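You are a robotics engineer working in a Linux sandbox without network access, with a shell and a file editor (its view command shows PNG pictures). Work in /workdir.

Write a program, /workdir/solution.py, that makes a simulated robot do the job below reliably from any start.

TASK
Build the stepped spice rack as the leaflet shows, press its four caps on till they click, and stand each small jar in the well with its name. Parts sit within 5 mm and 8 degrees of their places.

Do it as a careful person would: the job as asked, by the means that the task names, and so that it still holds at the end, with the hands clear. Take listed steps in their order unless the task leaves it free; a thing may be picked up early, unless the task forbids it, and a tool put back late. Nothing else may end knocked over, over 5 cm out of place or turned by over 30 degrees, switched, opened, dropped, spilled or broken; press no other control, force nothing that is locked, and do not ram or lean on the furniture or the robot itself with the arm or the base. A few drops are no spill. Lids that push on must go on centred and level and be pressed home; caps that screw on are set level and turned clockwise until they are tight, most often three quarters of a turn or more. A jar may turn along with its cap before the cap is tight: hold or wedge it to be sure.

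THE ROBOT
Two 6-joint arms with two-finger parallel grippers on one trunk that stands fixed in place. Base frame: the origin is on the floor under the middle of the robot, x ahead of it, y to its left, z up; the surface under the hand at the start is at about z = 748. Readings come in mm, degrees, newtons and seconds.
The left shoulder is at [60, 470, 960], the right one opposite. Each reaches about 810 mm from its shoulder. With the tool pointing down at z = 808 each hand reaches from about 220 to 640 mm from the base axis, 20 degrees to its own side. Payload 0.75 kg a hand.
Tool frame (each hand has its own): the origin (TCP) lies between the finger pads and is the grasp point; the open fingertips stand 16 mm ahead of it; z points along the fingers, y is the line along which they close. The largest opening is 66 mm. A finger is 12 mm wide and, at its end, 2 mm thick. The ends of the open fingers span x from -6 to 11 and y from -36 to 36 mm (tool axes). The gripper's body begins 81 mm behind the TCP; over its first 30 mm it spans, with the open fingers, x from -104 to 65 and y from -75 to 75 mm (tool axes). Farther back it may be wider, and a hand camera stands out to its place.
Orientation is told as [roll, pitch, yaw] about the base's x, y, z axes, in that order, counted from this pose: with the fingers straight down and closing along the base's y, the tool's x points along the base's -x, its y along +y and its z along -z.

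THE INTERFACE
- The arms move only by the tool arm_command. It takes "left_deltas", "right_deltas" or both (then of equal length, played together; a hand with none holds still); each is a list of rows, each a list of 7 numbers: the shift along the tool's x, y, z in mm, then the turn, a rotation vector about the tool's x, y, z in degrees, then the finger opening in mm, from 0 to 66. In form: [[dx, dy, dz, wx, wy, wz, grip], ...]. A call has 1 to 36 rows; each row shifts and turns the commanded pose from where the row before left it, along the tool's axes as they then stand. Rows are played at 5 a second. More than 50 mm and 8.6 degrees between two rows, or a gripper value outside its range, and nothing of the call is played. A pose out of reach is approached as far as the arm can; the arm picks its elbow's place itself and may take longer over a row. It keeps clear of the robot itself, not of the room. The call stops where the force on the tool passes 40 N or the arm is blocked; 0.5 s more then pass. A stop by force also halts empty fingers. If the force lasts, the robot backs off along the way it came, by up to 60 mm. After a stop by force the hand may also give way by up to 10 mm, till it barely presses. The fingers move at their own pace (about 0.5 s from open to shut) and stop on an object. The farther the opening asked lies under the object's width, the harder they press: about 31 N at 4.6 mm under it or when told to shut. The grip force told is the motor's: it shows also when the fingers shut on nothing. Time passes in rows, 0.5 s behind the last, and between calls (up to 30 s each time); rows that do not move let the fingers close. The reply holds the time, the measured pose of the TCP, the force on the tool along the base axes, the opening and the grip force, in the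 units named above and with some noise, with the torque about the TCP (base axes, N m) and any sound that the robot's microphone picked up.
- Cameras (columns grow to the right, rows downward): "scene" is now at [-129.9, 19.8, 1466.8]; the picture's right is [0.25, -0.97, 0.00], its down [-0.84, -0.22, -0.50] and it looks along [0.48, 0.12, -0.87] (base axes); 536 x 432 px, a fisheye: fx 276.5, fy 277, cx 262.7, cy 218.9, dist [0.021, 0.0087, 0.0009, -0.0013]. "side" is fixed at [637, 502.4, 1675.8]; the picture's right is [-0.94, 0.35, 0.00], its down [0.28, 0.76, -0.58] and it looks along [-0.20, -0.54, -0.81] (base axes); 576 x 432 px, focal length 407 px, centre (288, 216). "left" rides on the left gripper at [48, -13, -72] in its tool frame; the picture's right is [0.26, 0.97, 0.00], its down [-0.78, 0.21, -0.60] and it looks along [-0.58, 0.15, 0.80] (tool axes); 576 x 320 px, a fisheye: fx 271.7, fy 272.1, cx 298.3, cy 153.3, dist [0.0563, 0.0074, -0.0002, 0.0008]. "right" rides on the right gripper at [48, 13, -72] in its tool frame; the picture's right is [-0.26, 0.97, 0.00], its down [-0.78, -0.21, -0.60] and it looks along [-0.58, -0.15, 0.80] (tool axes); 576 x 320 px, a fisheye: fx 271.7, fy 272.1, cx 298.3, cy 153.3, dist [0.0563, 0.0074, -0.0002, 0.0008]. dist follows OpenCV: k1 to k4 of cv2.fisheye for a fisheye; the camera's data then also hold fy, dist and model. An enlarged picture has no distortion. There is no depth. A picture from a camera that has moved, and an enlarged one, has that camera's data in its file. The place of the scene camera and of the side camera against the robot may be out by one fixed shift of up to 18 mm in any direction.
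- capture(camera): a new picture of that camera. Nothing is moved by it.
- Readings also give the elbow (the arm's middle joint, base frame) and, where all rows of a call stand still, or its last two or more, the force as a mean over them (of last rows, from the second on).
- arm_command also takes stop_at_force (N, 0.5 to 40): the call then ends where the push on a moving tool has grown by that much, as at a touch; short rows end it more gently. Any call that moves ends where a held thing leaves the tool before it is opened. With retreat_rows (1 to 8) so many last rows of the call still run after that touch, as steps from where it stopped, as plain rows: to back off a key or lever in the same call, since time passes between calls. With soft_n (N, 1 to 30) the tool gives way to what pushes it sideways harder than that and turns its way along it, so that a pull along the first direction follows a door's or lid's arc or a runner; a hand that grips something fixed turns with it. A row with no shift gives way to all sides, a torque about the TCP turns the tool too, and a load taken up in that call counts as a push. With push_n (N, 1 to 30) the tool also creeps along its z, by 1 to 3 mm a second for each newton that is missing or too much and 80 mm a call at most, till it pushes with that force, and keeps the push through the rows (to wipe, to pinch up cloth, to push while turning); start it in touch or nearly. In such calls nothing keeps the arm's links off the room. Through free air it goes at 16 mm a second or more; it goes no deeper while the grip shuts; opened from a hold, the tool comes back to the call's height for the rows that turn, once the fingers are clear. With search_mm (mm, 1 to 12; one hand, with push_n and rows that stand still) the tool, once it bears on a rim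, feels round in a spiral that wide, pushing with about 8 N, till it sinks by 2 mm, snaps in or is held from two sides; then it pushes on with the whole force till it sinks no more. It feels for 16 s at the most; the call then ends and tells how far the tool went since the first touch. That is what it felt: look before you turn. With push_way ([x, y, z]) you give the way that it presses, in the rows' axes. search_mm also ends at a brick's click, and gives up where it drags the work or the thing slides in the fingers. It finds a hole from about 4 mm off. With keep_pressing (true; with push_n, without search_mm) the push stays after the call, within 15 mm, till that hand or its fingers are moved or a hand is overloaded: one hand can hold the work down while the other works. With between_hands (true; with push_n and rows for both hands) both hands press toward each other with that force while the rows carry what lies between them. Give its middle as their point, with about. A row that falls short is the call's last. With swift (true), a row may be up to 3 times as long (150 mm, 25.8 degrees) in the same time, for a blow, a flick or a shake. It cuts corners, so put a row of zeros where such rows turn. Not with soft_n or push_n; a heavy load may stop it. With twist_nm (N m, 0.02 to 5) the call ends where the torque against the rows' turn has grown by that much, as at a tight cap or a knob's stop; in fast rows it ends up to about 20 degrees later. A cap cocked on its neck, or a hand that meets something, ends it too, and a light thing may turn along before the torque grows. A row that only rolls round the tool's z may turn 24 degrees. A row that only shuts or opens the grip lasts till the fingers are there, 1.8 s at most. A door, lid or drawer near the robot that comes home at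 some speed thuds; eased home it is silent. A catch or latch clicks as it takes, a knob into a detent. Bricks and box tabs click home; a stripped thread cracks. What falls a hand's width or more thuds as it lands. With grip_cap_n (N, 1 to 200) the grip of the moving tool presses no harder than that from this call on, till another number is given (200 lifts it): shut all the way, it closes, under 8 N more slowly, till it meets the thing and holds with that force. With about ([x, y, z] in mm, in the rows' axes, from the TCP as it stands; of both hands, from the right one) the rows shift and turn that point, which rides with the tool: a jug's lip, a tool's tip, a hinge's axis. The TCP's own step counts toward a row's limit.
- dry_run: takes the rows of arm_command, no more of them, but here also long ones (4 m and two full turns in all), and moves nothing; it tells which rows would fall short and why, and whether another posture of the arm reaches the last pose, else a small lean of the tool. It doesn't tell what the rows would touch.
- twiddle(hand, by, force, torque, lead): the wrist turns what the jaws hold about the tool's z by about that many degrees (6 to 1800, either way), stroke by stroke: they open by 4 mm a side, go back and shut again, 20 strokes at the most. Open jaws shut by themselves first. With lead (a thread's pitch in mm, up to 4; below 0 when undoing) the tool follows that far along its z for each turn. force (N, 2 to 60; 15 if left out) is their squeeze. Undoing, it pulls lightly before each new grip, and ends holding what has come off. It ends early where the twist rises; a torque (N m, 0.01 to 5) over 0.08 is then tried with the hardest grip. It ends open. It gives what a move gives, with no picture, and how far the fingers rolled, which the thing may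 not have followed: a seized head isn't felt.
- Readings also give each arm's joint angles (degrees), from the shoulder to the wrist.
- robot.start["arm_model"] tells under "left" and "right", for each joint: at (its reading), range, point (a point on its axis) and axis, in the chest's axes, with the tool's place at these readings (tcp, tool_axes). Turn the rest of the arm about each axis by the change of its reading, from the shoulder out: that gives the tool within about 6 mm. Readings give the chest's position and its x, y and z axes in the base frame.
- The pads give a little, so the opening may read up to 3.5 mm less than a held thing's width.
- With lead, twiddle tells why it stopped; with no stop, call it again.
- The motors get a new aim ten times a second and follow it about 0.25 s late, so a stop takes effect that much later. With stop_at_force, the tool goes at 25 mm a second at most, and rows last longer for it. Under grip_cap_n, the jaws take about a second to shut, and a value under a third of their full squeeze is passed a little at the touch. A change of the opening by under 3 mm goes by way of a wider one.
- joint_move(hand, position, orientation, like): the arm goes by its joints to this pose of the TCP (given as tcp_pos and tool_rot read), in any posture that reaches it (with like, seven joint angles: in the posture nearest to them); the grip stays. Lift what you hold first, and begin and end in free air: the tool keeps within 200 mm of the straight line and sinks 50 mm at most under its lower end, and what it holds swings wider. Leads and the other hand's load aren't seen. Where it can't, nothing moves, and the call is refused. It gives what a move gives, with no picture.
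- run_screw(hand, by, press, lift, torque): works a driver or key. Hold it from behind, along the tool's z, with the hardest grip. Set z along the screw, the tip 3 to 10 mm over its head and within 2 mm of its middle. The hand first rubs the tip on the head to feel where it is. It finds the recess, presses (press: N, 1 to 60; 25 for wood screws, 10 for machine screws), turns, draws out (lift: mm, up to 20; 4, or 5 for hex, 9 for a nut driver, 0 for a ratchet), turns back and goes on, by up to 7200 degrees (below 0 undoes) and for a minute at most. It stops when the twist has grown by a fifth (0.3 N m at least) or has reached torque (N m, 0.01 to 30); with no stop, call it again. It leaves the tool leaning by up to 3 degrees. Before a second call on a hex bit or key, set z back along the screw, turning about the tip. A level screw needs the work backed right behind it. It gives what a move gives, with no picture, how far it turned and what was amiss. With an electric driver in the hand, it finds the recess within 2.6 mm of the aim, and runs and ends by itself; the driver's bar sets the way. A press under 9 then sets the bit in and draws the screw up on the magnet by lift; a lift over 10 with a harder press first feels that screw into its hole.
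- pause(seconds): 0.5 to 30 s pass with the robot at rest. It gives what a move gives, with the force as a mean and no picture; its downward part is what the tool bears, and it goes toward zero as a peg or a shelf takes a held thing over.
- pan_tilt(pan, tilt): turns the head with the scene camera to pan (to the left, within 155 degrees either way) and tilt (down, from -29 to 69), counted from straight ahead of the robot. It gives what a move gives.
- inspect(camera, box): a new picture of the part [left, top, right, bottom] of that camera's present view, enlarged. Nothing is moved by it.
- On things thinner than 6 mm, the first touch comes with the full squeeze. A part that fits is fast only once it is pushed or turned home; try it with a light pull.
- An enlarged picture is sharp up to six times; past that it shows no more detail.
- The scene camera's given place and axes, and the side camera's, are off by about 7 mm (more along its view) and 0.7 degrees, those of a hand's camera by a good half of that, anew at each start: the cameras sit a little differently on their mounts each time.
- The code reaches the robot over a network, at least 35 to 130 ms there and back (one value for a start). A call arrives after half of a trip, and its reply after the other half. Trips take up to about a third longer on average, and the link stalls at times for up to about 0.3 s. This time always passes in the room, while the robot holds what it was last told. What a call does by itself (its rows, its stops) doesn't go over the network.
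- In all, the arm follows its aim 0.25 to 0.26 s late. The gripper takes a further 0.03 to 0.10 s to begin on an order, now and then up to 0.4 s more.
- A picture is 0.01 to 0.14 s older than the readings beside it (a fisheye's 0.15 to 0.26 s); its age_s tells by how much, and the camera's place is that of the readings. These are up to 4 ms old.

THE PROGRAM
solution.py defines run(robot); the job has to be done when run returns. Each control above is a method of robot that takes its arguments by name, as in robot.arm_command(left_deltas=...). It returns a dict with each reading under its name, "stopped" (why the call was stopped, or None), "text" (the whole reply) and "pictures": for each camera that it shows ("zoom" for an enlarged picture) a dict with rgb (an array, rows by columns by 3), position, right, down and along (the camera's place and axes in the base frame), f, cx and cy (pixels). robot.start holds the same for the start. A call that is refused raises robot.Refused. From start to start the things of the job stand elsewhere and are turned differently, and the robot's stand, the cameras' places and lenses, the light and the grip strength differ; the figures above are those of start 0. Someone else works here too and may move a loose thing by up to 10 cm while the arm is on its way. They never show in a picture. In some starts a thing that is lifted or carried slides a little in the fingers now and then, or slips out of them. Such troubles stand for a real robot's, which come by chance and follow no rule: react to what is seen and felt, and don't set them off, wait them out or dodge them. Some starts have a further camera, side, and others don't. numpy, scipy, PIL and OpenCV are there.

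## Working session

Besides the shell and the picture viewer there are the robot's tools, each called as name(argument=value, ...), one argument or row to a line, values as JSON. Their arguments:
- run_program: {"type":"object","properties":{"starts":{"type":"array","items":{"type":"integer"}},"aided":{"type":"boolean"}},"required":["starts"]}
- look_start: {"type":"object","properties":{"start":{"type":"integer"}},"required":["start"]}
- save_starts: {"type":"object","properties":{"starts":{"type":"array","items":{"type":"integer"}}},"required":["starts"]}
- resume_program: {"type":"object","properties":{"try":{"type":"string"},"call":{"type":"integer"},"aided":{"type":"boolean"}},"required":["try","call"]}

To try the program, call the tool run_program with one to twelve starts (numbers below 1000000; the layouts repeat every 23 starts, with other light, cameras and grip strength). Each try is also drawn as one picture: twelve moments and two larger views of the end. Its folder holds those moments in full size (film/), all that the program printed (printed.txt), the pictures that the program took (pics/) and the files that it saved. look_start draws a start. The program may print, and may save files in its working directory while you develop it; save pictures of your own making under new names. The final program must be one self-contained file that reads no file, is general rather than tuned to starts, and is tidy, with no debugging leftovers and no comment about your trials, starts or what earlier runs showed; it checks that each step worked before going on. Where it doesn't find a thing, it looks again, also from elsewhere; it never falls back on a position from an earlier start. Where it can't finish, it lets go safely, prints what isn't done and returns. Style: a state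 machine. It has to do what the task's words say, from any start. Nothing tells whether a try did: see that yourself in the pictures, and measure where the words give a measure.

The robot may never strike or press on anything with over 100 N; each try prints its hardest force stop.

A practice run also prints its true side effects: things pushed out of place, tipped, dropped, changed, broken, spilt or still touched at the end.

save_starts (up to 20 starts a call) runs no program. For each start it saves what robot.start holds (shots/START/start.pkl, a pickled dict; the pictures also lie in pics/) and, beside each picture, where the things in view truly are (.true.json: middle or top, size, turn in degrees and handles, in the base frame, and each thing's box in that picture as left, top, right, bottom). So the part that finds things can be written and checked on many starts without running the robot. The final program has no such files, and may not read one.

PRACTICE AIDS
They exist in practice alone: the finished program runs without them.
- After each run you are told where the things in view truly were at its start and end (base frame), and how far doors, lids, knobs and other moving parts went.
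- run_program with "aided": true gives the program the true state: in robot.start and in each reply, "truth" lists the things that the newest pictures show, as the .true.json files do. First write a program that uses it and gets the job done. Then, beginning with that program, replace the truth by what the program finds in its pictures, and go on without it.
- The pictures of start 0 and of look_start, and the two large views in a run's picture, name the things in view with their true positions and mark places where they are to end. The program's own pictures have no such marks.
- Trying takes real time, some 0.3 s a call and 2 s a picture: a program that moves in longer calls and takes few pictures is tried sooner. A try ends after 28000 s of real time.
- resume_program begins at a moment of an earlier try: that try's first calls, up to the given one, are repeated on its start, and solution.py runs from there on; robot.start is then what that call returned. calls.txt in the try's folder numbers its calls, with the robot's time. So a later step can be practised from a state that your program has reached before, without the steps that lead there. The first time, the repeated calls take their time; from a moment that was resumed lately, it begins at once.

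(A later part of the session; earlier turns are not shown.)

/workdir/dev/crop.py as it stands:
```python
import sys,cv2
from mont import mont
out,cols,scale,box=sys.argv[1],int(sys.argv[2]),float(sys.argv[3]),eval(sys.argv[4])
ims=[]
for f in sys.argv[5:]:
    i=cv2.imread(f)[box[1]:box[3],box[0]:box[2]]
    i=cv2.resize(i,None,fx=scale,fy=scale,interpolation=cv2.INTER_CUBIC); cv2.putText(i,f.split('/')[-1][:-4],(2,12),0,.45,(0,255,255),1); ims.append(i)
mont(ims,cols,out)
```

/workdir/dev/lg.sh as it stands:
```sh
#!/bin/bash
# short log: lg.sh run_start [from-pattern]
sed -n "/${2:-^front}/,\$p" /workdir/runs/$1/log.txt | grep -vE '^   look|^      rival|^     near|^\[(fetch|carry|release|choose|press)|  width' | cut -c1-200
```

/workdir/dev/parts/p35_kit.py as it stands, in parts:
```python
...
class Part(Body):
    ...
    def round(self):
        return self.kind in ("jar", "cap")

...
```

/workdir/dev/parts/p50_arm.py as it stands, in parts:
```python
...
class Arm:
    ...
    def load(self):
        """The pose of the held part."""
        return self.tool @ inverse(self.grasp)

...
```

```bash
cd /workdir; bash dev/lg.sh 025_start46 'STEP left side' | awk '{print}' | cut -c1-150 | head -230
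```

```text
STEP left side cost 5.5 [('left', 544.0, 71.0)] grasp [11.  0. 59.] tilt 30
  before closing [-0.79  0.85  0.72 -0.17 -0.48 -0.82]
[insert call 131 t 332 cpu 224 real 1305]
  hover miss 0 [[-0.4, 2.7, -1.6], [-0.4, 2.8, -1.4]]
  hover miss 0 [[-0.5, -0.3, -0.9], [-0.5, -0.0, -0.7]]
  felt [[0.9, -0.1, 4.9], [0.9, -0.2, 4.8]]
  IN? True [[0.8, 0.1, 4.5], [0.8, -0.2, 4.3]]
  sunk [[1.3, -0.9, 0.3], [1.3, -0.5, -0.3]]
[check call 142 t 348 cpu 227 real 1354]
  STAYS [[1.5, -0.5, 0.8], [1.5, 0.5, -1.3]]
STEP right side cost 5.0 [('right', 547.0, -219.0)] grasp [17.  0. 59.] tilt 10
  before closing [-0.89 -0.86  0.81 -0.04  0.11  0.01]
[insert call 153 t 375 cpu 231 real 1410]
  hover miss 0 [[-0.4, -0.1, -0.9], [-0.4, 0.2, -0.8]]
  felt [[0.5, -0.3, 2.9], [0.5, -0.2, 3.3]]
  IN? True [[-1.0, -0.5, 0.0], [-0.9, 0.7, 4.4]]
  sunk [[0.6, 0.4, -1.9], [0.6, -0.1, -2.3]]
[check call 163 t 391 cpu 234 real 1457]
  STAYS [[0.4, 0.0, 1.1], [0.4, 0.1, -0.0]]
STEP light shelf cost 8.1 [('left', 503.0, -75.0)] grasp [-0. 81. 21.] tilt 20
  before closing [0.99 2.36 0.1  0.07 0.3  0.23]
[insert call 175 t 418 cpu 240 real 1512]
  hover miss 1 [[0.3, 0.6, -0.8], [1.3, 0.7, -2.4]]
  hover miss 1 [[0.1, 0.1, -3.1], [0.1, 0.1, -3.1]]
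  felt [[0.6, -0.1, 14.6], [-0.1, 0.4, 14.2]]
  IN? True [[0.2, -0.2, 15.8], [-0.5, -0.1, 12.9]]
  sunk [[1.4, 0.6, -0.7], [1.7, 0.6, 1.0]]
[check call 187 t 439 cpu 246 real 1573]
  STAYS [[0.3, 0.0, 0.0], [1.0, 0.3, 0.3]]
STEP dark shelf cost 19.6 [('left', 524.0, 263.0), ('left', 566.0, -73.0)] grasp [ 0. -4. 19.] tilt 40
  before closing [ 0.18  0.45  0.1   0.01  0.02 -0.13]
STEP dark shelf cost 13.5 [('left', 566.0, -73.0)] grasp [-0. 87. 22.] tilt 40
  before closing [-1.22  0.07 -0.28 -0.18 -0.01 -0.28]
[insert call 212 t 486 cpu 259 real 1691]
  hover miss 0 [[1.1, 1.4, -0.5], [-0.1, 1.4, -2.5]]
  hover miss 0 [[-0.3, -0.0, -3.6], [-0.0, -0.0, -4.6]]
  felt [[0.0, -0.9, 14.9], [0.9, -0.4, 14.3]]
  IN? True [[-0.4, -0.8, 19.2], [0.2, 0.3, 3.2]]
  sunk [[2.9, -1.3, 6.1], [-2.5, -0.5, 8.0]]
[check call 224 t 506 cpu 265 real 1757]
  STAYS [[-0.1, -0.9, 0.1], [-0.1, 0.8, 0.4]]
STEP left cap of the light shelf cost 5.8 [('left', 502.0, 71.0)] grasp [ 0.  0. 23.] tilt 20
  before closing [-0.04  1.07 -0.29 -0.11 -0.22  0.19]
[insert call 233 t 523 cpu 270 real 1797]
  hover miss 0 [[0.0, 0.7, 0.3]]
  felt [[1.0, -0.1, 1.0]]
  IN? True [[0.3, 1.0, 0.9]]
[check call 240 t 532 cpu 271 real 1821]
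  STAYS [[0.9, 0.1, 0.5]]
PRESS left cap of the light shelf left 0.1 {}
   TEXT heard: snap
  press 8.0 [0.75 0.44 1.56] [ 2.4 -2.3 12.7]
STEP right cap of the light shelf cost 5.4 [('right', 503.0, -219.0)] grasp [ 4.  0. 22.] tilt 0
[lose call 252 t 558 cpu 275 real 1873]
[search call 252 t 558 cpu 275 real 1873]
  rack [(0.95, [0.8, -0.2, 0.3]), (0.87, [0.8, -0.2, 0.3]), (0.87, [0.8, -0.2, 0.3])]
STEP right cap of the light shelf cost 5.4 [('right', 505.0, -219.0)] grasp [ 4.  0. 22.] tilt 0
  before closing [-2.06 -0.74  0.36  0.1  -0.13  0.07]
[insert call 271 t 592 cpu 289 real 1947]
  hover miss 0 [[0.3, 0.4, 0.2]]
  felt [[1.5, -0.6, 0.7]]
  IN? True [[0.2, -0.1, 0.5]]
[check call 278 t 601 cpu 290 real 1969]
  STAYS [[0.7, -0.3, -0.9]]
PRESS right cap of the light shelf right 0.0 {'snap': 1}
   TEXT heard: snap
  press 8.0 [0.88 0.19 0.16] [ 7.8  3.6 12. ]
STEP left cap of the dark shelf cost 10.1 [('right', 566.0, 71.0)] grasp [-6.  0. 21.] tilt 50
  before closing [-1.31  0.53  0.76 -0.15 -0.1   0.02]
[insert call 294 t 631 cpu 296 real 2026]
  hover miss 0 [[0.1, -0.4, -1.7]]
  felt [[1.6, 2.4, 9.3]]
  IN? True [[5.7, 3.8, 9.6]]
[insert call 299 t 638 cpu 297 real 2045]
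  hover miss 0 [[0.5, -0.2, -0.9]]
   TEXT heard: pop
  felt [[-0.8, 2.6, 3.2]]
  IN? True [[-0.0, 1.6, 1.4]]
   TEXT heard: snap, thud
[check call 306 t 646 cpu 297 real 2071]
[lose call 317 t 663 cpu 311 real 2124]
[search call 317 t 663 cpu 311 real 2124]
  rack [(0.93, [-1.0, 0.2, 0.0]), (0.85, [-1.0, 0.2, 0.0]), (0.47, [-7.7, 0.3, 0.0])]
STEP left cap of the dark shelf cost 12.4 [('right', 348.0, -7.0), ('left', 566.0, 71.0)] grasp [ 2.  0. 23.] tilt 20
  before closing [-1.95  0.19 -0.65 -0.09  0.24  0.24]
STEP left cap of the dark shelf cost 5.6 [('left', 566.0, 71.0)] grasp [ 0.  0. 23.] tilt 20
  before closing [-0.   -0.64  0.47  0.05 -0.22  0.07]
[insert call 350 t 734 cpu 327 real 2272]
  hover miss 0 [[0.4, -0.5, 0.6]]
  felt [[1.2, -1.4, 0.8]]
  IN? True [[0.6, -0.2, 1.1]]
[check call 357 t 743 cpu 329 real 2301]
  STAYS [[-0.1, -0.1, 0.8]]
PRESS left cap of the dark shelf left 0.5 {'snap': 3, 'pop': 1, 'thud': 1}
   TEXT heard: snap
  press 8.0 [-0.22 -1.24  0.55] [11.7 -8.2 13.9]
[search call 366 t 753 cpu 331 real 2325]
  rack [(0.94, [0.1, 1.9, 0.1]), (0.39, [-12.9, 1.9, -0.6]), (0.86, [0.1, 1.9, 0.1])]
STEP right cap of the dark shelf cost 14.9 [('left', 348.0, -7.0), ('right', 568.0, -219.0)] grasp [-2.  0. 23.] tilt 10
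  before closing [ 0.94 -0.49 -1.55  0.21  0.24  0.26]
STEP right cap of the dark shelf cost 5.4 [('right', 568.0, -219.0)] grasp [ 2.  0. 23.] tilt 10
  before closing [-0.51  0.13  1.34 -0.01 -0.18 -0.38]
[insert call 404 t 842 cpu 360 real 2521]
  hover miss 0 [[0.2, -1.2, -0.3]]
  hover miss 0 [[0.4, -0.6, -0.1]]
  felt [[3.2, 3.2, 10.7]]
  IN? True [[3.3, 2.5, 11.8]]
[insert call 410 t 858 cpu 369 real 2574]
  hover miss 0 [[2.0, 0.2, 1.0]]
  hover miss 0 [[1.1, -0.1, 1.2]]
  hover miss 0 [[0.1, 0.0, 1.1]]
  felt [[3.9, 2.8, 12.3]]
  IN? True [[3.3, 3.5, 13.7]]
[insert call 417 t 874 cpu 378 real 2649]
  hover miss 0 [[2.1, 0.7, 2.6]]
  hover miss 0 [[1.5, 0.3, 2.5]]
  hover miss 0 [[1.3, 0.3, 2.2]]
  felt [[4.6, 4.5, 13.8]]
  IN? True [[3.5, 3.4, 14.1]]
[insert call 424 t 889 cpu 385 real 2704]
  hover miss 0 [[1.6, 2.1, 2.7]]
  hover miss 0 [[0.9, 1.1, 2.3]]
  hover miss 0 [[0.7, 0.7, 2.5]]
  felt [[4.4, 2.5, 14.0]]
  IN? True [[6.0, 2.3, 14.4]]
[insert call 431 t 904 cpu 393 real 2754]
  hover miss 0 [[2.5, 0.1, 2.2]]
  hover miss 0 [[1.0, -0.7, 2.3]]
  hover miss 0 [[0.8, -0.0, 2.6]]
  felt [[6.3, 4.2, 13.7]]
  IN? True [[6.1, 3.5, 14.5]]
[insert call 438 t 916 cpu 398 real 2801]
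  hover miss 0 [[3.3, -0.3, 3.0]]
  hover miss 0 [[1.9, -0.7, 3.0]]
  hover miss 0 [[1.6, -0.7, 3.3]]
  felt [[3.9, 2.4, 14.5]]
  IN? True [[4.6, 2.2, 14.9]]
[insert call 445 t 932 cpu 406 real 2852]
  hover miss 0 [[2.4, 0.1, 3.0]]
  hover miss 0 [[2.0, -0.2, 2.6]]
  hover miss 0 [[2.1, -0.1, 2.6]]
  felt [[6.3, 2.3, 14.0]]
  IN? True [[7.2, 1.9, 14.7]]
[insert call 452 t 946 cpu 413 real 2899]
  hover miss 0 [[3.1, -0.3, 2.8]]
  hover miss 0 [[2.7, -0.2, 2.9]]
  hover miss 0 [[2.7, 0.2, 2.4]]
  felt [[5.3, 3.4, 14.5]]
  IN? True [[5.8, 3.6, 14.9]]
[insert call 459 t 962 cpu 422 real 2957]
[recover call 459 t 962 cpu 422 real 2957]
  rack [(1.02, [0.0, -0.7, 0.3]), (0.51, [55.8, -1.6, -0.1]), (0.42, [-8.7, -0.2, -0.2])]
STEP right cap of the dark shelf cost 5.4 [('right', 567.0, -218.0)] grasp [ 4.  0. 22.] tilt 0
  before closing [-1.05 -1.52 -0.65  0.02 -0.06  0.06]
[insert call 476 t 992 cpu 428 real 3024]
  hover miss 0 [[-0.8, 0.8, -1.2]]
  felt [[2.2, 2.6, 9.8]]
  IN? True [[1.4, 3.0, 10.9]]
[insert call 481 t 1002 cpu 433 real 3059]
  hover miss 0 [[0.0, 0.6, -0.9]]
  felt [[1.6, 2.9, 10.3]]
  IN? True [[0.5, 3.4, 10.6]]
[insert call 486 t 1012 cpu 436 real 3091]
  hover miss 0 [[0.1, -0.2, -1.4]]
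  felt [[2.6, 2.5, 9.6]]
  IN? True [[1.4, 5.1, 9.6]]
[insert call 491 t 1025 cpu 443 real 3136]
  hover miss 0 [[0.4, -0.1, -1.0]]
  felt [[1.8, 0.8, 9.1]]
  IN? True [[1.4, 2.8, 8.7]]
[insert call 496 t 1034 cpu 447 real 3169]
  hover miss 0 [[0.4, 0.4, -1.5]]
  felt [[3.4, 2.7, 8.0]]
  IN? True [[3.0, 4.8, 8.3]]
[insert call 501 t 1046 cpu 454 real 3217]
  hover miss 0 [[0.4, 0.0, -0.9]]
  felt [[0.7, 1.8, 7.7]]
  IN? True [[0.5, 2.3, 7.9]]
[insert call 506 t 1061 cpu 462 real 3274]
  hover miss 0 [[0.9, 0.3, -0.2]]
  hover miss 0 [[-0.1, -0.2, 0.1]]
  felt [[3.0, 1.4, 7.6]]
  IN? False [[2.5, 2.4, 7.9]]
[insert call 512 t 1077 cpu 471 real 3327]
  hover miss 0 [[1.1, -1.1, -0.8]]
  hover miss 0 [[-0.7, 0.6, -0.3]]
  felt [[1.9, 3.4, 7.2]]
  IN? True [[1.3, 4.0, 7.4]]
[insert call 518 t 1092 cpu 480 real 3382]
[recover call 518 t 1092 cpu 480 real 3382]
  rack [(1.03, [0.9, 0.4, -0.0]), (0.95, [0.9, 0.4, -0.0]), (0.46, [-7.4, 0.7, -0.4])]
STEP right cap of the dark shelf cost 5.8 [('right', 569.0, -219.0)] grasp [ 0.  0. 23.] tilt 20
  before closing [-1.37 -0.36  0.73 -0.06 -0.03  0.06]
[insert call 536 t 1133 cpu 487 real 3469]
  hover miss 0 [[0.3, -1.2, -0.7]]
  hover miss 0 [[-0.7, 0.1, -1.1]]
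  felt [[3.1, 2.1, 10.1]]
  IN? True [[3.9, 2.5, 10.7]]
[insert call 542 t 1148 cpu 495 real 3519]
  hover miss 0 [[0.6, 0.4, 0.2]]
  felt [[4.1, 2.2, 10.5]]
  IN? True [[4.1, 2.4, 11.6]]
[insert call 547 t 1162 cpu 503 real 3573]
  hover miss 0 [[1.1, 0.6, 0.5]]
  hover miss 0 [[0.6, 0.2, 0.5]]
  felt [[5.0, 3.3, 11.7]]
  IN? True [[5.4, 2.2, 11.7]]
[insert call 553 t 1174 cpu 508 real 3615]
  hover miss 0 [[1.8, 0.7, 0.6]]
  hover miss 0 [[0.8, 0.4, 0.8]]
  felt [[3.6, 1.8, 11.7]]
  IN? True [[4.1, 1.8, 13.1]]
[insert call 559 t 1184 cpu 511 real 3650]
  hover miss 0 [[1.8, -0.1, 0.5]]
  hover miss 0 [[0.5, -0.9, 0.4]]
  hover miss 0 [[0.3, -0.1, 0.7]]
  felt [[5.3, 2.7, 12.1]]
  IN? True [[6.0, 3.3, 12.6]]
[insert call 566 t 1192 cpu 512 real 3681]
  hover miss 0 [[1.7, 0.4, 1.3]]
  hover miss 0 [[1.1, -0.1, 1.0]]
  hover miss 0 [[1.0, -0.1, 0.9]]
  felt [[3.2, 2.3, 12.5]]
  IN? True [[3.8, 2.9, 13.3]]
[insert call 573 t 1205 cpu 517 real 3728]
  hover miss 0 [[1.4, 0.4, 0.8]]
  hover miss 0 [[0.4, 0.5, 0.9]]
  felt [[5.8, 2.1, 12.3]]
  IN? True [[6.8, 1.3, 12.9]]
[insert call 579 t 1217 cpu 523 real 3767]
```

```bash
cd /workdir/runs/025_start46; ls film | head -20; grep -n -A14 'insert call 404' log.txt | cut -c1-220; grep -n 'look' log.txt | sed -n '58,75p' | cut -c1-160
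```

```text
00_0s.png
01_73s.png
02_129s.png
03_211s.png
04_303s.png
05_430s.png
06_618s.png
07_874s.png
08_1199s.png
09_1401s.png
10_1637s.png
11_1892s.png
356:[insert call 404 t 842 cpu 360 real 2521]
357-      rival 1.78 0.68 13 w0.31 z895.5 ev 90
358-      rival 1.88 0.79 15 w0.49 z894.6 ev 91
359-      rival 1.53 0.52 11 w0.35 z888.2 ev 88
360-      rival 1.36 0.43 10 w0.23 z879.3 ev 81
361-      rival 1.38 0.44 12 w0.25 z877.1 ev 83
362-   look 95 sup 0.85 235 | cap 0.79 15 w0.49 (1.3 0 3.0 -1.1 -5.2 0) | plinth 0.92 60 w0.81 (-0.5 -0.1 0 0 0 -0.2) | side 0.83 10 w0.77 (-0.4 0 0 0.1 0 0) | cam (0.3 -0.2 1.3 0 0.4 0.1)
363-  hover miss 0 [[0.2, -1.2, -0.3]]
364-  hover miss 0 [[0.4, -0.6, -0.1]]
365-  felt [[3.2, 3.2, 10.7]]
366-      rival 1.75 0.64 14 w0.38 z871.8 ev 76
367-      rival 1.33 0.38 9 w0.30 z857.9 ev 71
368-      rival 1.36 0.42 11 w0.26 z867.3 ev 72
369-      rival 1.43 0.45 10 w0.33 z869.5 ev 72
370-      rival 1.49 0.55 12 w0.25 z867.0 ev 75
209:   look 58 sup 0.94 178 | plinth 0.93 98 w0.91 (0.3 0.6 0 0 0 -0.3) | side 0.83 29 w0.82 (-0.7 0.1 0 -0.1 0 0) | cam (1.2 0.3 0.8 -0.2 -0.1 -0.1)
215:   look 59 sup 0.72 136 | cap 0.10 3 w0.01 (1.3 1.4 0 0 0 0) | cam (0.7 0.4 -0.2 0 0.2 0.1)
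222:   look 60 sup 0.86 125 | cap 0.87 26 w0.77 (-0.3 0.3 -0.3 0 0 0) | cam (-0.6 -0.5 0.7 0 -0.2 -0.2)
224:   look 61 sup 0.86 118 | cap 0.94 34 w0.93 (0.1 0 0.1 0 0 0) | cam (0.3 -0.2 -0.1 0 -0.1 0.1)
230:   look 62 sup 0.91 228 | cap 1.00 20 w1.00 (-0.2 0.5 -2.3 0.2 -1.1 0) | plinth 0.98 80 w0.93 (0.4 -0.1 0 0 0 -0.2) | side 0.88 7 w0.79 (-0.7 0.1 0 -0.1 0 0
234:   look 63 sup 0.87 169 | cap 0.95 19 w0.81 (-0.3 0.1 0 0.3 1.5 0) | plinth 0.98 54 w0.93 (-0.4 0 0 0 0 0.2) | side 0.75 3 w0.67 (-0.8 0.1 0 -0.1 0 0) | cam
238:   look 64 sup 0.89 268 | cap 0.90 27 w0.82 (0.1 -0.3 -0.9 0.1 0 0) | plinth 0.95 123 w0.89 (0.7 0 0 0 0 -0.3) | side 0.90 38 w0.84 (-0.4 -0.7 0 -0.5 0 0) |
243:   look 65 sup 0.88 272 | plinth 0.97 111 w0.91 (-0.6 -0.1 0 0 0 0.3) | side 0.00 0 w1.00 (0 0 0 0 0 0) | cam (0.4 0.1 0.1 -0.1 0.1 0)
249:   look 66 sup 0.80 138 | cap 1.00 25 w1.00 (-0.9 0.6 -0.1 0 0 0) | cam (-0.6 -0.8 0.4 0.2 -0.4 0)
250:   look 67 sup 0.85 98 | cap 1.00 28 w1.00 (0.1 0.1 0.4 0 0 0) | cam (0 -0.1 0.1 0.1 0 0)
256:   look 68 sup 0.91 79 | cap 0.94 16 w0.79 (-0.5 0.7 -2.1 1.6 -1.2 0) | plinth 0.88 51 w0.78 (-0.5 0.4 0 0 0 -0.2) | side 0.78 25 w0.61 (0.6 0.3 0 -0.5 0 0)
260:   look 69 sup 0.91 84 | cap 0.84 16 w0.68 (-0.4 -0.3 0.3 0.2 -0.5 0) | plinth 0.92 56 w0.80 (-0.5 0.9 0 0 0 0.3) | side 0.90 9 w0.79 (-1.3 0 0 0.3 0 0.1) |
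264:   look 70 sup 0.96 86 | cap 0.89 16 w0.79 (0.2 0.1 -0.2 -0.5 0.6 0) | plinth 0.97 56 w0.90 (-0.1 -1.1 0 0 0 -0.2) | side 1.00 11 w1.00 (0.8 0.1 0 -0.5 0 0)
269:   look 71 sup 0.91 87 | cap 0.89 16 w0.75 (-0.1 -0.1 -0.1 -1.2 1.1 0) | plinth 0.89 58 w0.72 (-0.8 1.9 0 0 0 -0.5) | side 1.00 1 w1.00 (-0.1 0.2 0 -0.7 0 0
276:   look 72 sup 0.80 60 | cap 0.46 12 w0.34 (-0.6 1.3 0.8 -0.1 0.2 0) | plinth 0.97 36 w0.95 (0.9 -2.1 0 0 0 0.3) | side 1.00 17 w1.00 (0.2 0.1 0 -0.2 0 0.1)
280:   look 73 sup 0.88 398 | cap 0.30 6 w0.27 (-0.2 0 -0.7 0.1 0.1 0) | plinth 0.89 295 w0.81 (1.6 -0.1 0 0 0 0.2) | side 0.88 29 w0.76 (-0.1 0.1 0 -0.2 0 0.1)
284:   look 74 sup 0.88 403 | cap 0.35 7 w0.15 (0.2 3.1 0.5 -3.3 -1.9 0) | plinth 0.90 301 w0.81 (0.2 0 0 0 0 0) | side 0.82 27 w0.64 (0 0.1 0 -0.3 0 0.1) | cam
288:   look 75 sup 0.88 407 | cap 0.39 7 w0.27 (-2.5 1.0 0.2 4.4 2.4 0) | plinth 0.89 302 w0.80 (0 0 0 0 0 0) | side 0.79 26 w0.64 (0.1 0 0 -0.4 0 0.1) | cam (0
```

View /workdir/runs/025_start46/film.png

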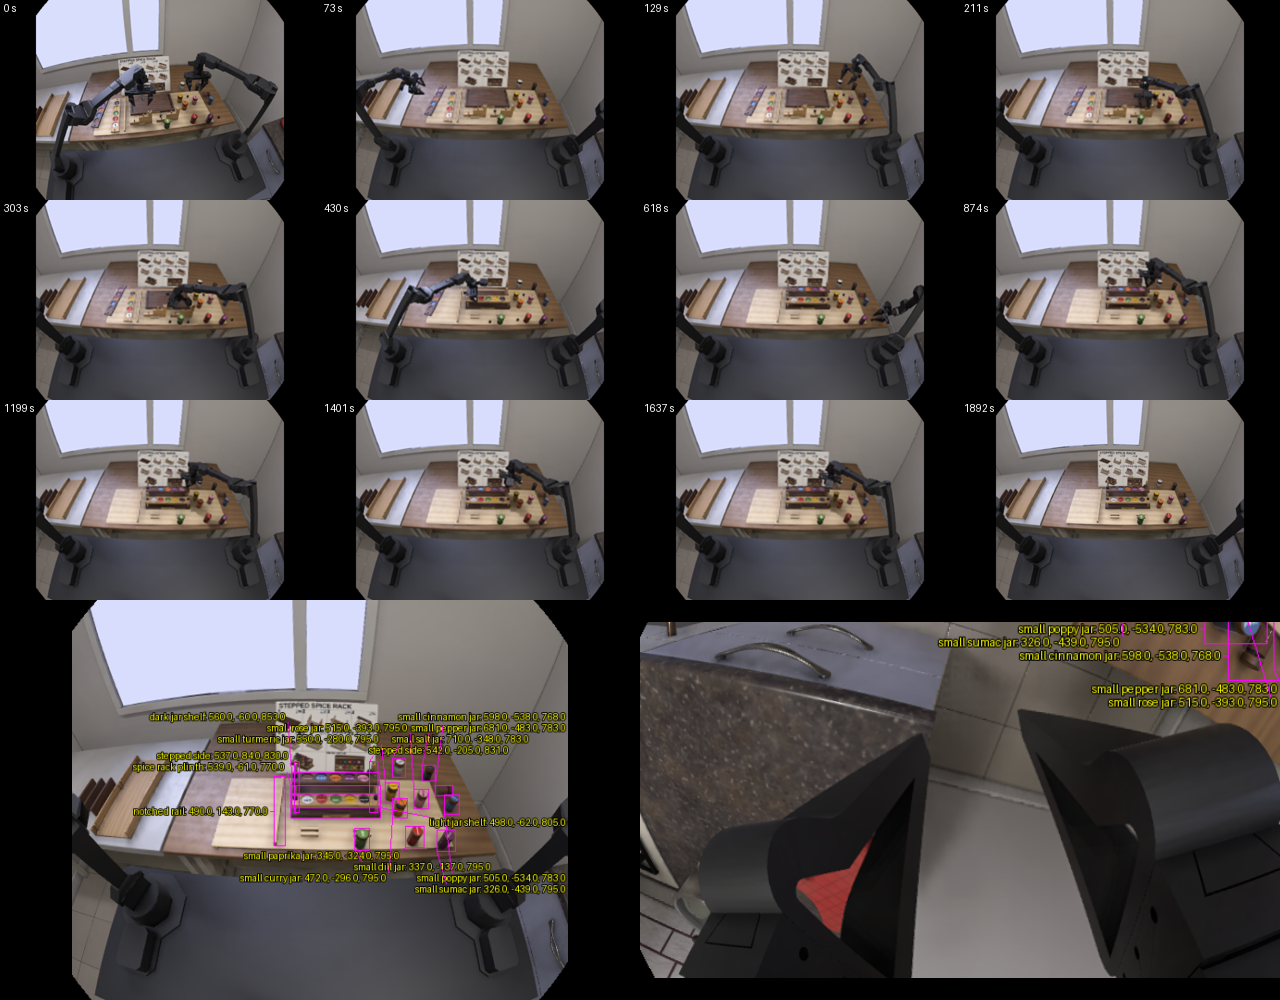

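```bash
cd /workdir/runs/025_start46; python3 ../../dev/mont.py ../../v/m.jpg 2 1.2 fit068.jpg fit069.jpg fit071.jpg fit072.jpg fit093.jpg fit094.jpg fit095.jpg fit096.jpg; cat ../../dev/mont.py; ls pics | wc -l
```

```text
import sys,cv2,numpy as np
def mont(files,cols,out,scale=1.0,label=True):
    ims=[cv2.imread(f) if isinstance(f,str) else f for f in files]
    ims=[cv2.resize(i,None,fx=scale,fy=scale,interpolation=cv2.INTER_CUBIC if scale>1 else cv2.INTER_AREA) for i in ims]
    h=max(i.shape[0] for i in ims);w=max(i.shape[1] for i in ims)
    rows=(len(ims)+cols-1)//cols
    M=np.zeros((rows*h,cols*w,3),np.uint8)
    for k,i in enumerate(ims):
        if label and isinstance(files[k],str):
            t=files[k].split('/'); t=t[-1][:-4]+(' '+t[-3][-10:] if len(t)>2 else '')
            cv2.putText(i,t,(2,12),0,0.45,(0,0,0),3);cv2.putText(i,t,(2,12),0,0.45,(0,255,255),1)
        M[k//cols*h:k//cols*h+i.shape[0],k%cols*w:k%cols*w+i.shape[1]]=i
    cv2.imwrite(out,M)
if __name__=='__main__':
    mont(sys.argv[4:],int(sys.argv[2]),sys.argv[1],float(sys.argv[3]))
682
```

View /workdir/v/m.jpg

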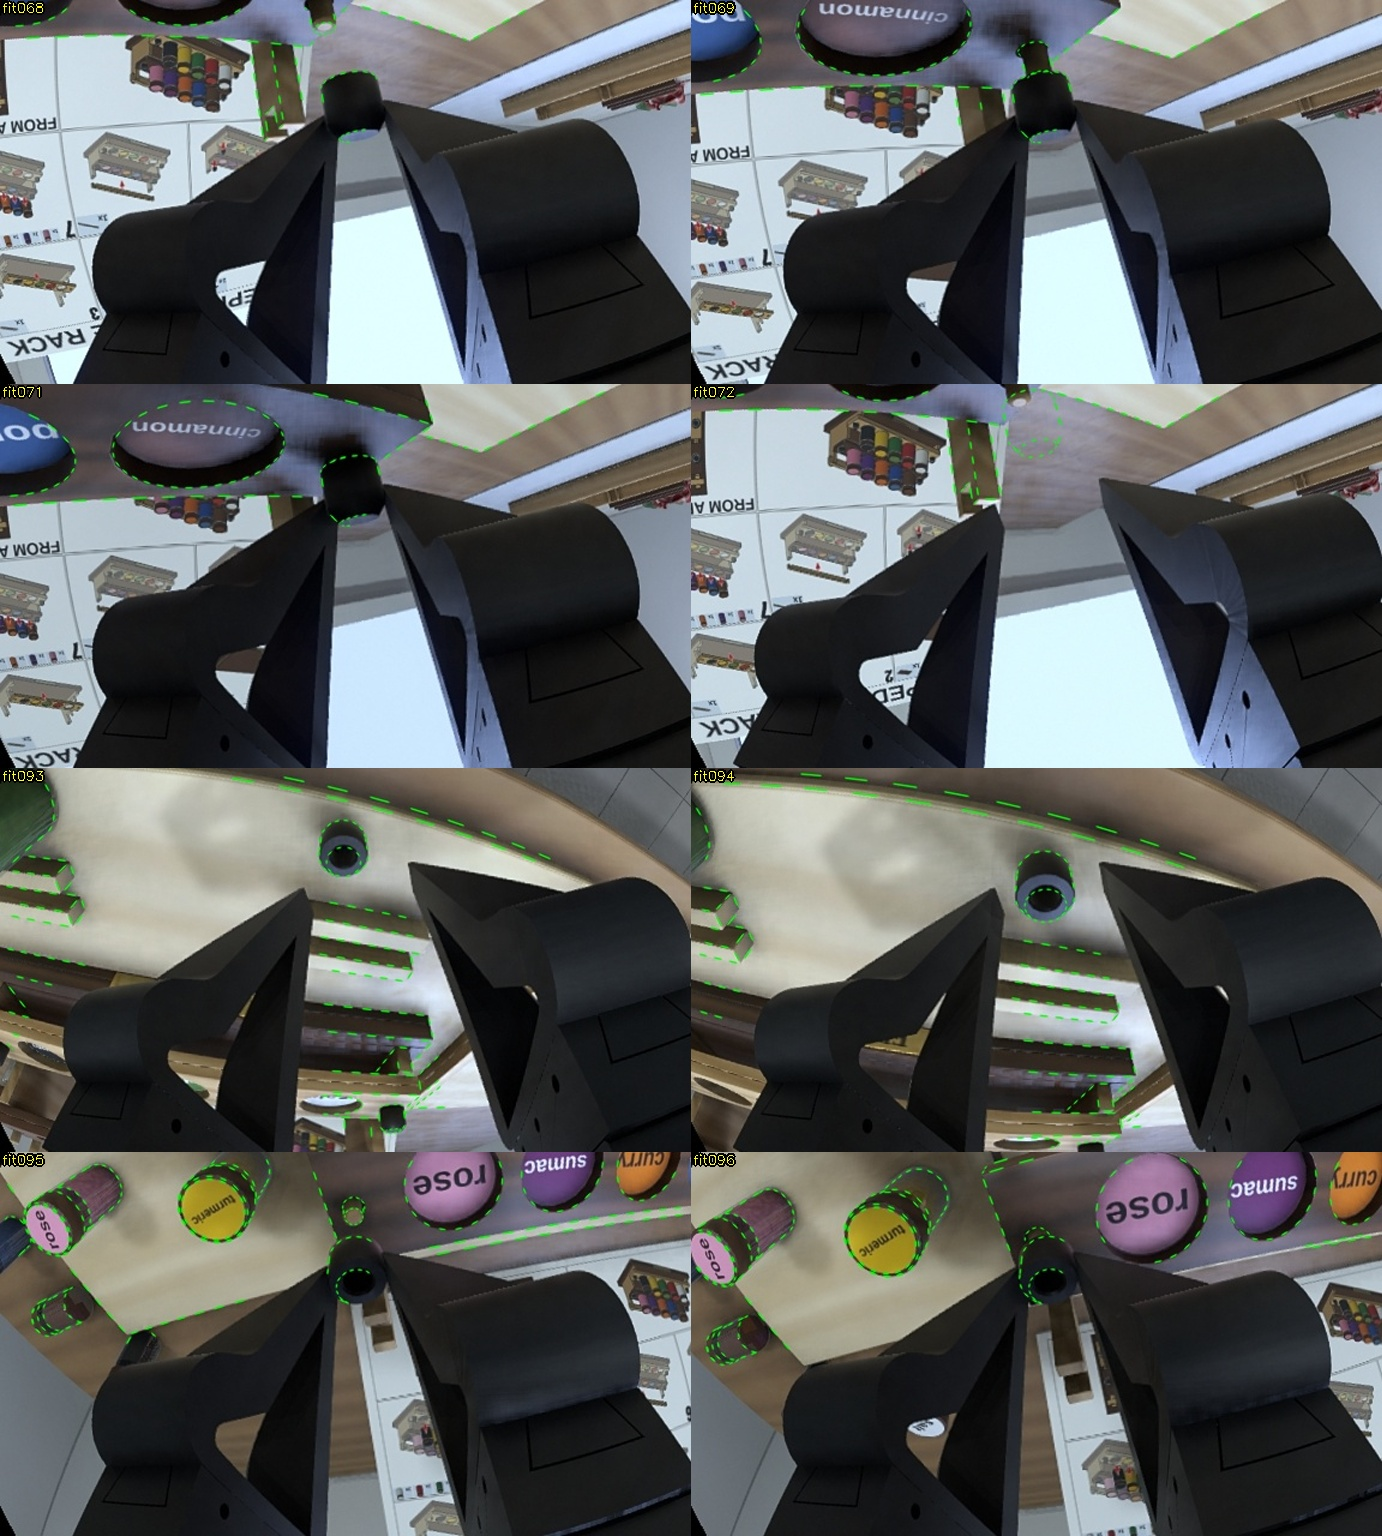

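```bash
cd /workdir/runs/025_start46; grep -n -E 'look (7[6-9]|8[0-9]|9[0-4]) |STEP|^\[(search|lose)' log.txt | sed -n '/look 76/,/look 94/p' | cut -c1-150; python3 ../../dev/mont.py ../../v/m.jpg 2 1.1 fit089.jpg fit090.jpg fit091.jpg fit092.jpg;python3 ../../dev/mont.py ../../v/m2.jpg 2 1.1 fit073.jpg fit074.jpg fit075.jpg film/06_618s.png; grep -nE 'pop|thud' calls.txt | head
```

```text
295:   look 76 sup 0.92 82 | cap 0.94 29 w0.89 (0.4 0.2 -0.5 0 0 0) | cam (0 0.2 0.3 0 0.1 -0.2)
297:   look 77 sup 0.93 70 | cap 0.94 33 w0.90 (0.1 0 -0.1 0 0 0) | cam (-0.1 0.1 0.2 -0.1 0.1 -0.1)
302:   look 78 sup 0.85 84 | cap 1.00 21 w1.00 (-1.1 0.3 -1.8 0 -0.2 0) | cam (-0.9 1.2 -0.5 0.1 -0.3 -0.3)
303:   look 79 sup 0.82 186 | cap 0.93 28 w0.88 (-0.7 0 -0.6 0 0 0) | cam (-1.3 -0.2 -1.0 -0.2 -0.3 0.1)
305:STEP left cap of the dark shelf cost 5.6 [('left', 566.0, 71.0)] grasp [ 0.  0. 23.] tilt 20
307:   look 80 sup 0.83 91 | cap 0.93 27 w0.90 (-1.2 -0.8 0.5 0 0 0) | cam (-1.7 0.5 0.5 0 0.1 0.3)
308:   look 81 sup 0.81 101 | cap 1.00 32 w1.00 (-0.2 0.4 0.1 0 0 0) | cam (-0.2 0.2 -0.3 0 0.1 0.1)
314:   look 82 sup 0.95 247 | cap 1.00 11 w1.00 (-0.1 -0.5 0.7 -1.2 -0.7 0) | plinth 0.95 181 w0.86 (-0.4 -1.2 0 0 0 0.1) | side 0.96 22 w0.92 (-0.4 0
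318:   look 83 sup 0.92 201 | cap 1.00 11 w1.00 (0 0.3 -0.3 1.2 0.8 0) | plinth 0.93 145 w0.85 (0.2 0.2 0 0 0 0) | side 0.86 6 w0.88 (-0.3 0.2 0 -0.1 
322:   look 84 sup 0.93 184 | cap 0.89 25 w0.79 (0.2 -0.3 0.8 0.3 -0.1 0) | plinth 0.96 140 w0.88 (-0.5 -0.4 0 0 0 -0.1) | side 0.87 13 w0.71 (0.3 0 0
327:   look 85 sup 0.93 326 | plinth 0.93 263 w0.88 (0.6 -0.5 0 0 0 -0.2) | side 0.93 13 w0.92 (0.1 0.2 0 -0.3 0 0) | cam (1.3 -0.5 0.5 0 0.2 0.1)
331:[search call 366 t 753 cpu 331 real 2325]
333:   look 86 sup 0.89 392 | cam (0.4 0.6 0 0.1 0.1 0.3)
334:   look 87 sup 0.91 365 | cam (0 0.5 -0.3 -0.2 -0.1 0)
335:   look 88 sup 0.92 248 | cam (-0.9 -0.6 0.2 0.2 -0.1 -0.1)
337:STEP right cap of the dark shelf cost 14.9 [('left', 348.0, -7.0), ('right', 568.0, -219.0)] grasp [-2.  0. 23.] tilt 10
339:   look 89 sup 0.84 138 | cap 0.54 14 w0.43 (-0.4 -1.5 -0.2 0 0 0) | cam (1.2 -0.4 -0.1 0.1 0 -0.3)
341:   look 90 sup 0.87 111 | cap 0.64 16 w0.58 (0 -0.5 0.2 0 0 0) | cam (0 0.5 0.8 0.5 0.1 -0.2)
346:   look 91 sup 0.95 107 | cap 0.80 12 w0.47 (0.6 -0.1 -0.2 0.6 -6.0 0) | cam (-0.1 0.6 -0.3 -0.7 -0.2 0.3)
347:   look 92 sup 0.82 218 | cap 0.86 24 w0.82 (-3.7 -0.6 1.4 0 0 0) | cam (-0.5 0.3 -0.5 0 0 -0.1)
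349:STEP right cap of the dark shelf cost 5.4 [('right', 568.0, -219.0)] grasp [ 2.  0. 23.] tilt 10
351:   look 93 sup 0.76 156 | cap 0.83 24 w0.77 (-0.6 -0.1 0.3 0 0 0) | cam (0.1 0.2 -0.2 0 -0.1 0)
352:   look 94 sup 0.79 135 | cap 0.74 25 w0.67 (-0.1 -0.2 0.1 0 0 0) | cam (0.2 -0.4 -0.5 0 -0.1 0.1)
```

View /workdir/v/m.jpg

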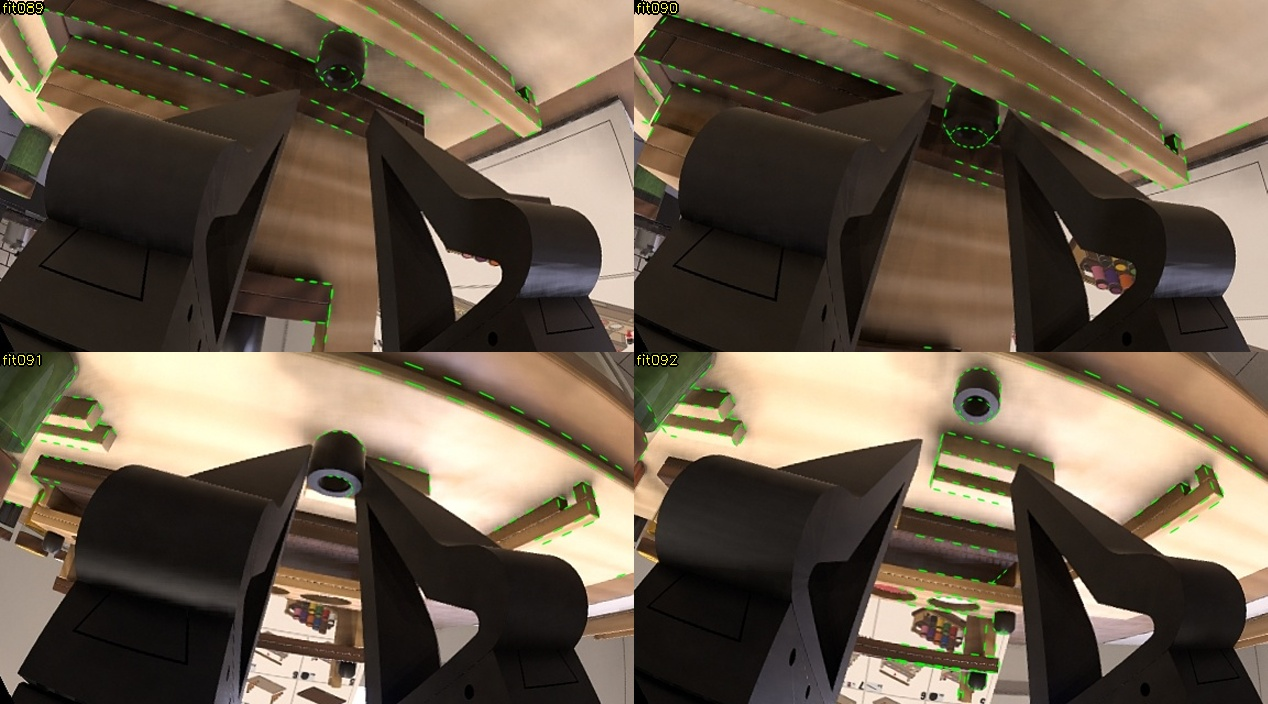

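```bash
cd /workdir/dev; cat > rp.py <<'E'
import pickle,sys,numpy as np
run,a,b=sys.argv[1],int(sys.argv[2]),int(sys.argv[3])
o=open('/workdir/runs/%s/replies.pkl'%run,'rb')
try:
    while True:
        n,k,kw,r=pickle.load(o)
        if a<=n<=b:
            h=kw.get('hand') or ('left' if 'left_deltas' in kw else 'right' if 'right_deltas' in kw else None)
            rows=kw.get('%s_deltas'%h)
            print(n,k,h or '',len(rows) if rows else '',rows[-1][-1] if rows else '',*([r[h+'_tcp_pos'],r[h+'_wrist_force'],r[h+'_width'],r['time_s']] if h else []),r.get('stopped') or '',[l for l in r['text'].split('\n') if 'heard' in l] or '')
except EOFError: pass
E
python3 rp.py 025_start46 294 307; cd ../runs/025_start46; python3 ../../dev/crop.py ../../v/m2.jpg 1 1.3 576,100,1112,420 fit073.jpg fit075.jpg
```

```text
294 arm_command right 27 0.0 [550.7, 86.0, 919.6] [-0.5, -1.2, 3.2] 16.6 630.9  
295 capture     
296 joint_move right   [555.2, 83.9, 898.9] [-16.0, -17.8, 0.2] 16.6 632.8  
297 arm_command right 7 0.0 [556.4, 86.5, 897.3] [3.9, 4.0, 8.1] 16.6 634.8  
298 capture     
299 arm_command right 6 0.0 [558.2, 88.3, 899.0] [5.2, 8.2, 1.1] 16.6 637.5  
300 capture     
301 joint_move right   [554.8, 83.8, 900.4] [19.7, 22.1, -2.2] 16.6 639.7  
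302 arm_command right 7 0.0 [553.2, 86.6, 892.1] [3.7, 3.1, 2.4] 16.6 641.7  ['heard: pop']
303 capture     
304 arm_command right 1 0.0 [554.3, 87.4, 898.6] [-15.0, -18.0, 1.7] 16.6 643.4  
305 arm_command right 1 34.0 [554.9, 88.5, 900.3] [3.5, 3.6, 2.6] 33.6 644.4  ['heard: snap, thud']
306 arm_command right 5 34.0 [552.1, 84.2, 923.3] [15.5, 17.9, -2.8] 33.6 646.0  
307 capture     
```

View /workdir/v/m2.jpg

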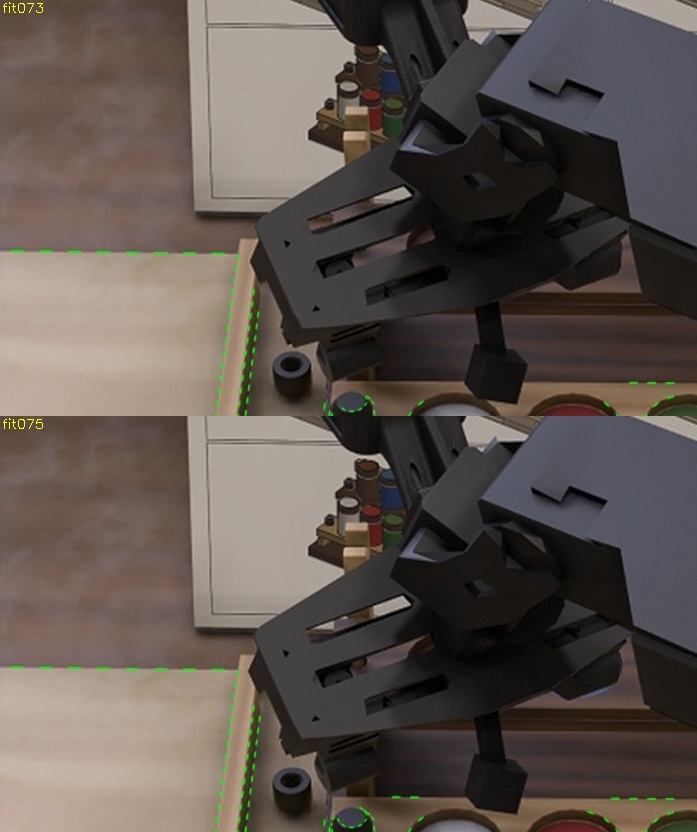

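```bash
cd /workdir/runs; for f in 02[345]_*/log.txt; do grep -H -B4 -A3 -E 'heard.*pop' $f | grep -vE 'look|rival' | cut -c1-150 | sed 's/log.txt//' ; done | head -70; cat 02[345]_*/log.txt | grep heard | sort | uniq -c
```

```text
023_start18/-  press 18.0 [[-0.2, 1.9, -1.4]] [ 7.5 -3.2  2.5] 17.0 {}
023_start18/-  press 22.0 [[-0.1, 2.1, -1.6]] [ 4.2 -1.7  5.4] 17.0 {}
023_start18/-   TEXT heard: snap
023_start18/-  press 26.0 [[0.3, 1.7, -2.8]] [-3.6  3.9 13.9] 17.0 {}
023_start18/:   TEXT heard: pop
023_start18/-  PRESSED [[1.9, 0.3, -0.1]]
023_start18/-[release call 214 t 433 cpu 152]
--
023_start18/-  press 14.0 [[0.7, 0.2, 0.6]] [-4.1  2.4 14.5] 17.1 {}
023_start18/-  press 18.0 [[0.5, 1.3, -0.8]] [-5.7  3.9 14.8] 17.1 {}
023_start18/-  press 22.0 [[0.5, 1.0, -1.0]] [ 8.4 -3.1 19.4] 17.3 {}
023_start18/-  press 26.0 [[0.6, 1.1, -1.0]] [ 4.6  0.1 23.8] 17.3 {}
023_start18/:   TEXT heard: pop
023_start18/-  PRESSED [[0.7, 0.4, 1.7]]
023_start18/-[release call 330 t 598 cpu 181]
023_start18/:   TEXT heard: pop
023_start18/-  STAYS [[0.3, 0.6, 0.3]]
023_start18/-[choose call 334 t 602 cpu 181]
024_start0/-  IN? True [[0.5, -1.5, 6.6]]
024_start0/-[insert call 282 t 606 cpu 206 real 1398]
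024_start0/-  hover miss 0 [[0.4, -0.1, 1.0]]
024_start0/:   TEXT heard: pop
024_start0/-  felt [[2.7, -3.5, 6.7]]
024_start0/-  IN? True [[1.7, -1.2, 6.5]]
--
024_start0/-  hover miss 0 [[-0.6, -0.5, -1.2]]
024_start0/-  felt [[0.2, -1.3, 1.5]]
024_start0/-  IN? True [[2.3, -3.2, -0.5]]
024_start0/:   TEXT heard: pop
024_start0/-[insert call 321 t 660 cpu 218 real 1519]
024_start0/-  hover miss 0 [[1.5, 0.2, -1.4]]
--
024_start0/-  IN? True [[0.1, -0.2, 7.3]]
024_start0/-[insert call 327 t 668 cpu 219 real 1536]
024_start0/-  hover miss 0 [[0.2, -0.4, 1.3]]
024_start0/:   TEXT heard: pop, pop
024_start0/-  felt [[1.9, -3.4, 6.8]]
024_start0/-  IN? True [[0.6, -0.5, 7.1]]
024_start0/-   TEXT heard: snap, snap
024_start0/-[insert call 332 t 675 cpu 221 real 1558]
024_start0/-  hover miss 0 [[0.5, 0.2, -0.6]]
024_start0/:   TEXT heard: pop
024_start0/-  felt [[2.1, -2.0, 6.9]]
024_start0/-  IN? True [[1.4, -0.9, 7.2]]
025_start13/-  hover miss 1 [[-0.8, -1.3, -0.8], [-3.1, -1.2, -1.8]]
025_start13/-  hover miss 1 [[0.2, -0.1, -1.4], [-0.6, -0.1, -2.6]]
025_start13/:   TEXT heard: pop
025_start13/-  felt [[1.8, -4.7, 16.6], [2.0, -5.1, 24.3]]
--
025_start13/-   TEXT heard: snap
025_start13/-  hover miss 1 [[-0.1, -0.6, -0.9], [-1.2, -0.6, -1.5]]
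025_start13/-  hover miss 1 [[0.2, 0.6, -0.8], [0.4, 0.6, -0.8]]
025_start13/:   TEXT heard: pop
025_start13/-  felt [[-0.5, -1.1, 8.1], [-0.5, -1.4, 10.5]]
--
025_start13/-  hover miss 1 [[-0.4, -0.5, -1.0], [-1.5, -0.5, -1.7]]
025_start13/-  hover miss 1 [[-0.2, -0.0, -1.2], [-0.2, -0.0, -1.9]]
025_start13/:   TEXT heard: pop
025_start13/-  felt [[2.1, -4.9, 18.8], [2.7, -5.9, 27.5]]
--
025_start13/-  hover miss 1 [[0.0, -1.8, -1.5], [-2.2, -1.8, -0.7]]
025_start13/-  hover miss 1 [[-0.4, -0.0, -2.0], [-0.4, -0.0, -2.8]]
025_start13/:   TEXT heard: pop
025_start13/-  felt [[1.9, -5.3, 18.5], [2.9, -5.7, 26.4]]
--
025_start13/-  hover miss 1 [[-0.5, -1.4, -0.6], [-2.2, -1.4, -1.8]]
025_start13/-  hover miss 1 [[1.2, 0.4, -0.5], [1.4, 0.4, 0.3]]
025_start13/-  hover miss 1 [[-1.3, -0.9, -1.4], [-1.8, -0.9, -2.7]]
025_start13/:   TEXT heard: pop
025_start13/-  felt [[1.7, -4.5, 18.4], [2.3, -4.9, 26.9]]
     32    TEXT heard: pop
      4    TEXT heard: pop, pop
     64    TEXT heard: snap
      5    TEXT heard: snap, snap
      1    TEXT heard: snap, thud
```

```bash
cd /workdir/dev; cat > t43.py <<'E'
import pickle,sys,glob,numpy as np
# movement during one-row relax calls
out=[]
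for f in glob.glob('/workdir/runs/025_*/replies.pkl'):
    o=open(f,'rb'); last={}; R=[]
    try:
        while True: R.append(pickle.load(o))
    except EOFError: pass
    for i,(n,k,kw,r) in enumerate(R):
        h=kw.get('hand') or ('left' if 'left_deltas' in kw else 'right' if 'right_deltas' in kw else None)
        if not h: continue
        rows=kw.get('%s_deltas'%h)
        if rows and len(rows)==1 and np.abs(rows[0][:6]).max()>1e-3 and h in last and rows[0][6]==0:
            p=np.array(r[h+'_tcp_pos']); d=p-last[h]; sh=np.array([60,470*(1 if h=='left' else -1),960])
            r2=R[i+1][3]; d2=np.array(r2.get(h+'_tcp_pos',p))-p
            out.append((np.linalg.norm((p-sh)[:2]),*d,np.linalg.norm(rows[0][:3]),*d2,r[h+'_width']))
        last[h]=np.array(r[h+'_tcp_pos'])
out=np.array(sorted(out)); np.set_printoptions(precision=1,suppress=True,linewidth=150)
print(len(out))
for c in np.array_split(out,10): print(c[:,0].mean().round(),'mean',c.mean(0)[1:8],'max',np.abs(c).max(0)[1:8])
E
python3 t43.py
```

```text
208
436.0 mean [ 0.3 -0.2  0.1  7.5  0.1 -0.3  0.2] max [ 3.9  3.9  2.  20.   1.4  2.6  2.2]
497.0 mean [-0.   0.1 -0.7 12.2 -0.   0.3 13. ] max [ 1.   0.7 14.  18.3  1.3  2.3 39.5]
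523.0 mean [ 0.  -0.1  0.1 13.8 -0.1  0.1  7.3] max [ 1.   1.2  1.2 35.4  2.   2.4 36.8]
554.0 mean [ 0.  -0.   0.1 13.3 -0.2 -0.3  6.3] max [ 0.4  0.5  1.  35.5  0.8  1.6 37. ]
571.0 mean [ 0.   0.   0.2 15.6 -0.3 -0.4 17.1] max [ 0.5  0.8  1.5 41.7  2.1  2.1 36.8]
581.0 mean [-0.  -0.3  0.8 16.2  0.1  0.1 22.9] max [ 1.   1.6  2.9 22.5  1.9  2.4 39.5]
597.0 mean [ 0.  -0.2  0.2 14.8  0.1 -0.2 14.1] max [ 1.   2.   2.3 21.3  3.8  4.9 39.8]
617.0 mean [ 0.1  0.3  0.4 17.   0.  -0.1 11.4] max [ 1.1  1.7  3.1 31.3  2.8  1.5 40.1]
638.0 mean [ 0.4  0.4  0.7 13.   0.5 -0.1 18.7] max [ 2.2  3.8  5.7 31.3  2.8  2.7 35.3]
676.0 mean [ 0.3  0.3  1.4 15.9  0.1  0.2  7.1] max [ 1.1  1.2  9.2 36.8  0.7  1.4 40. ]
```

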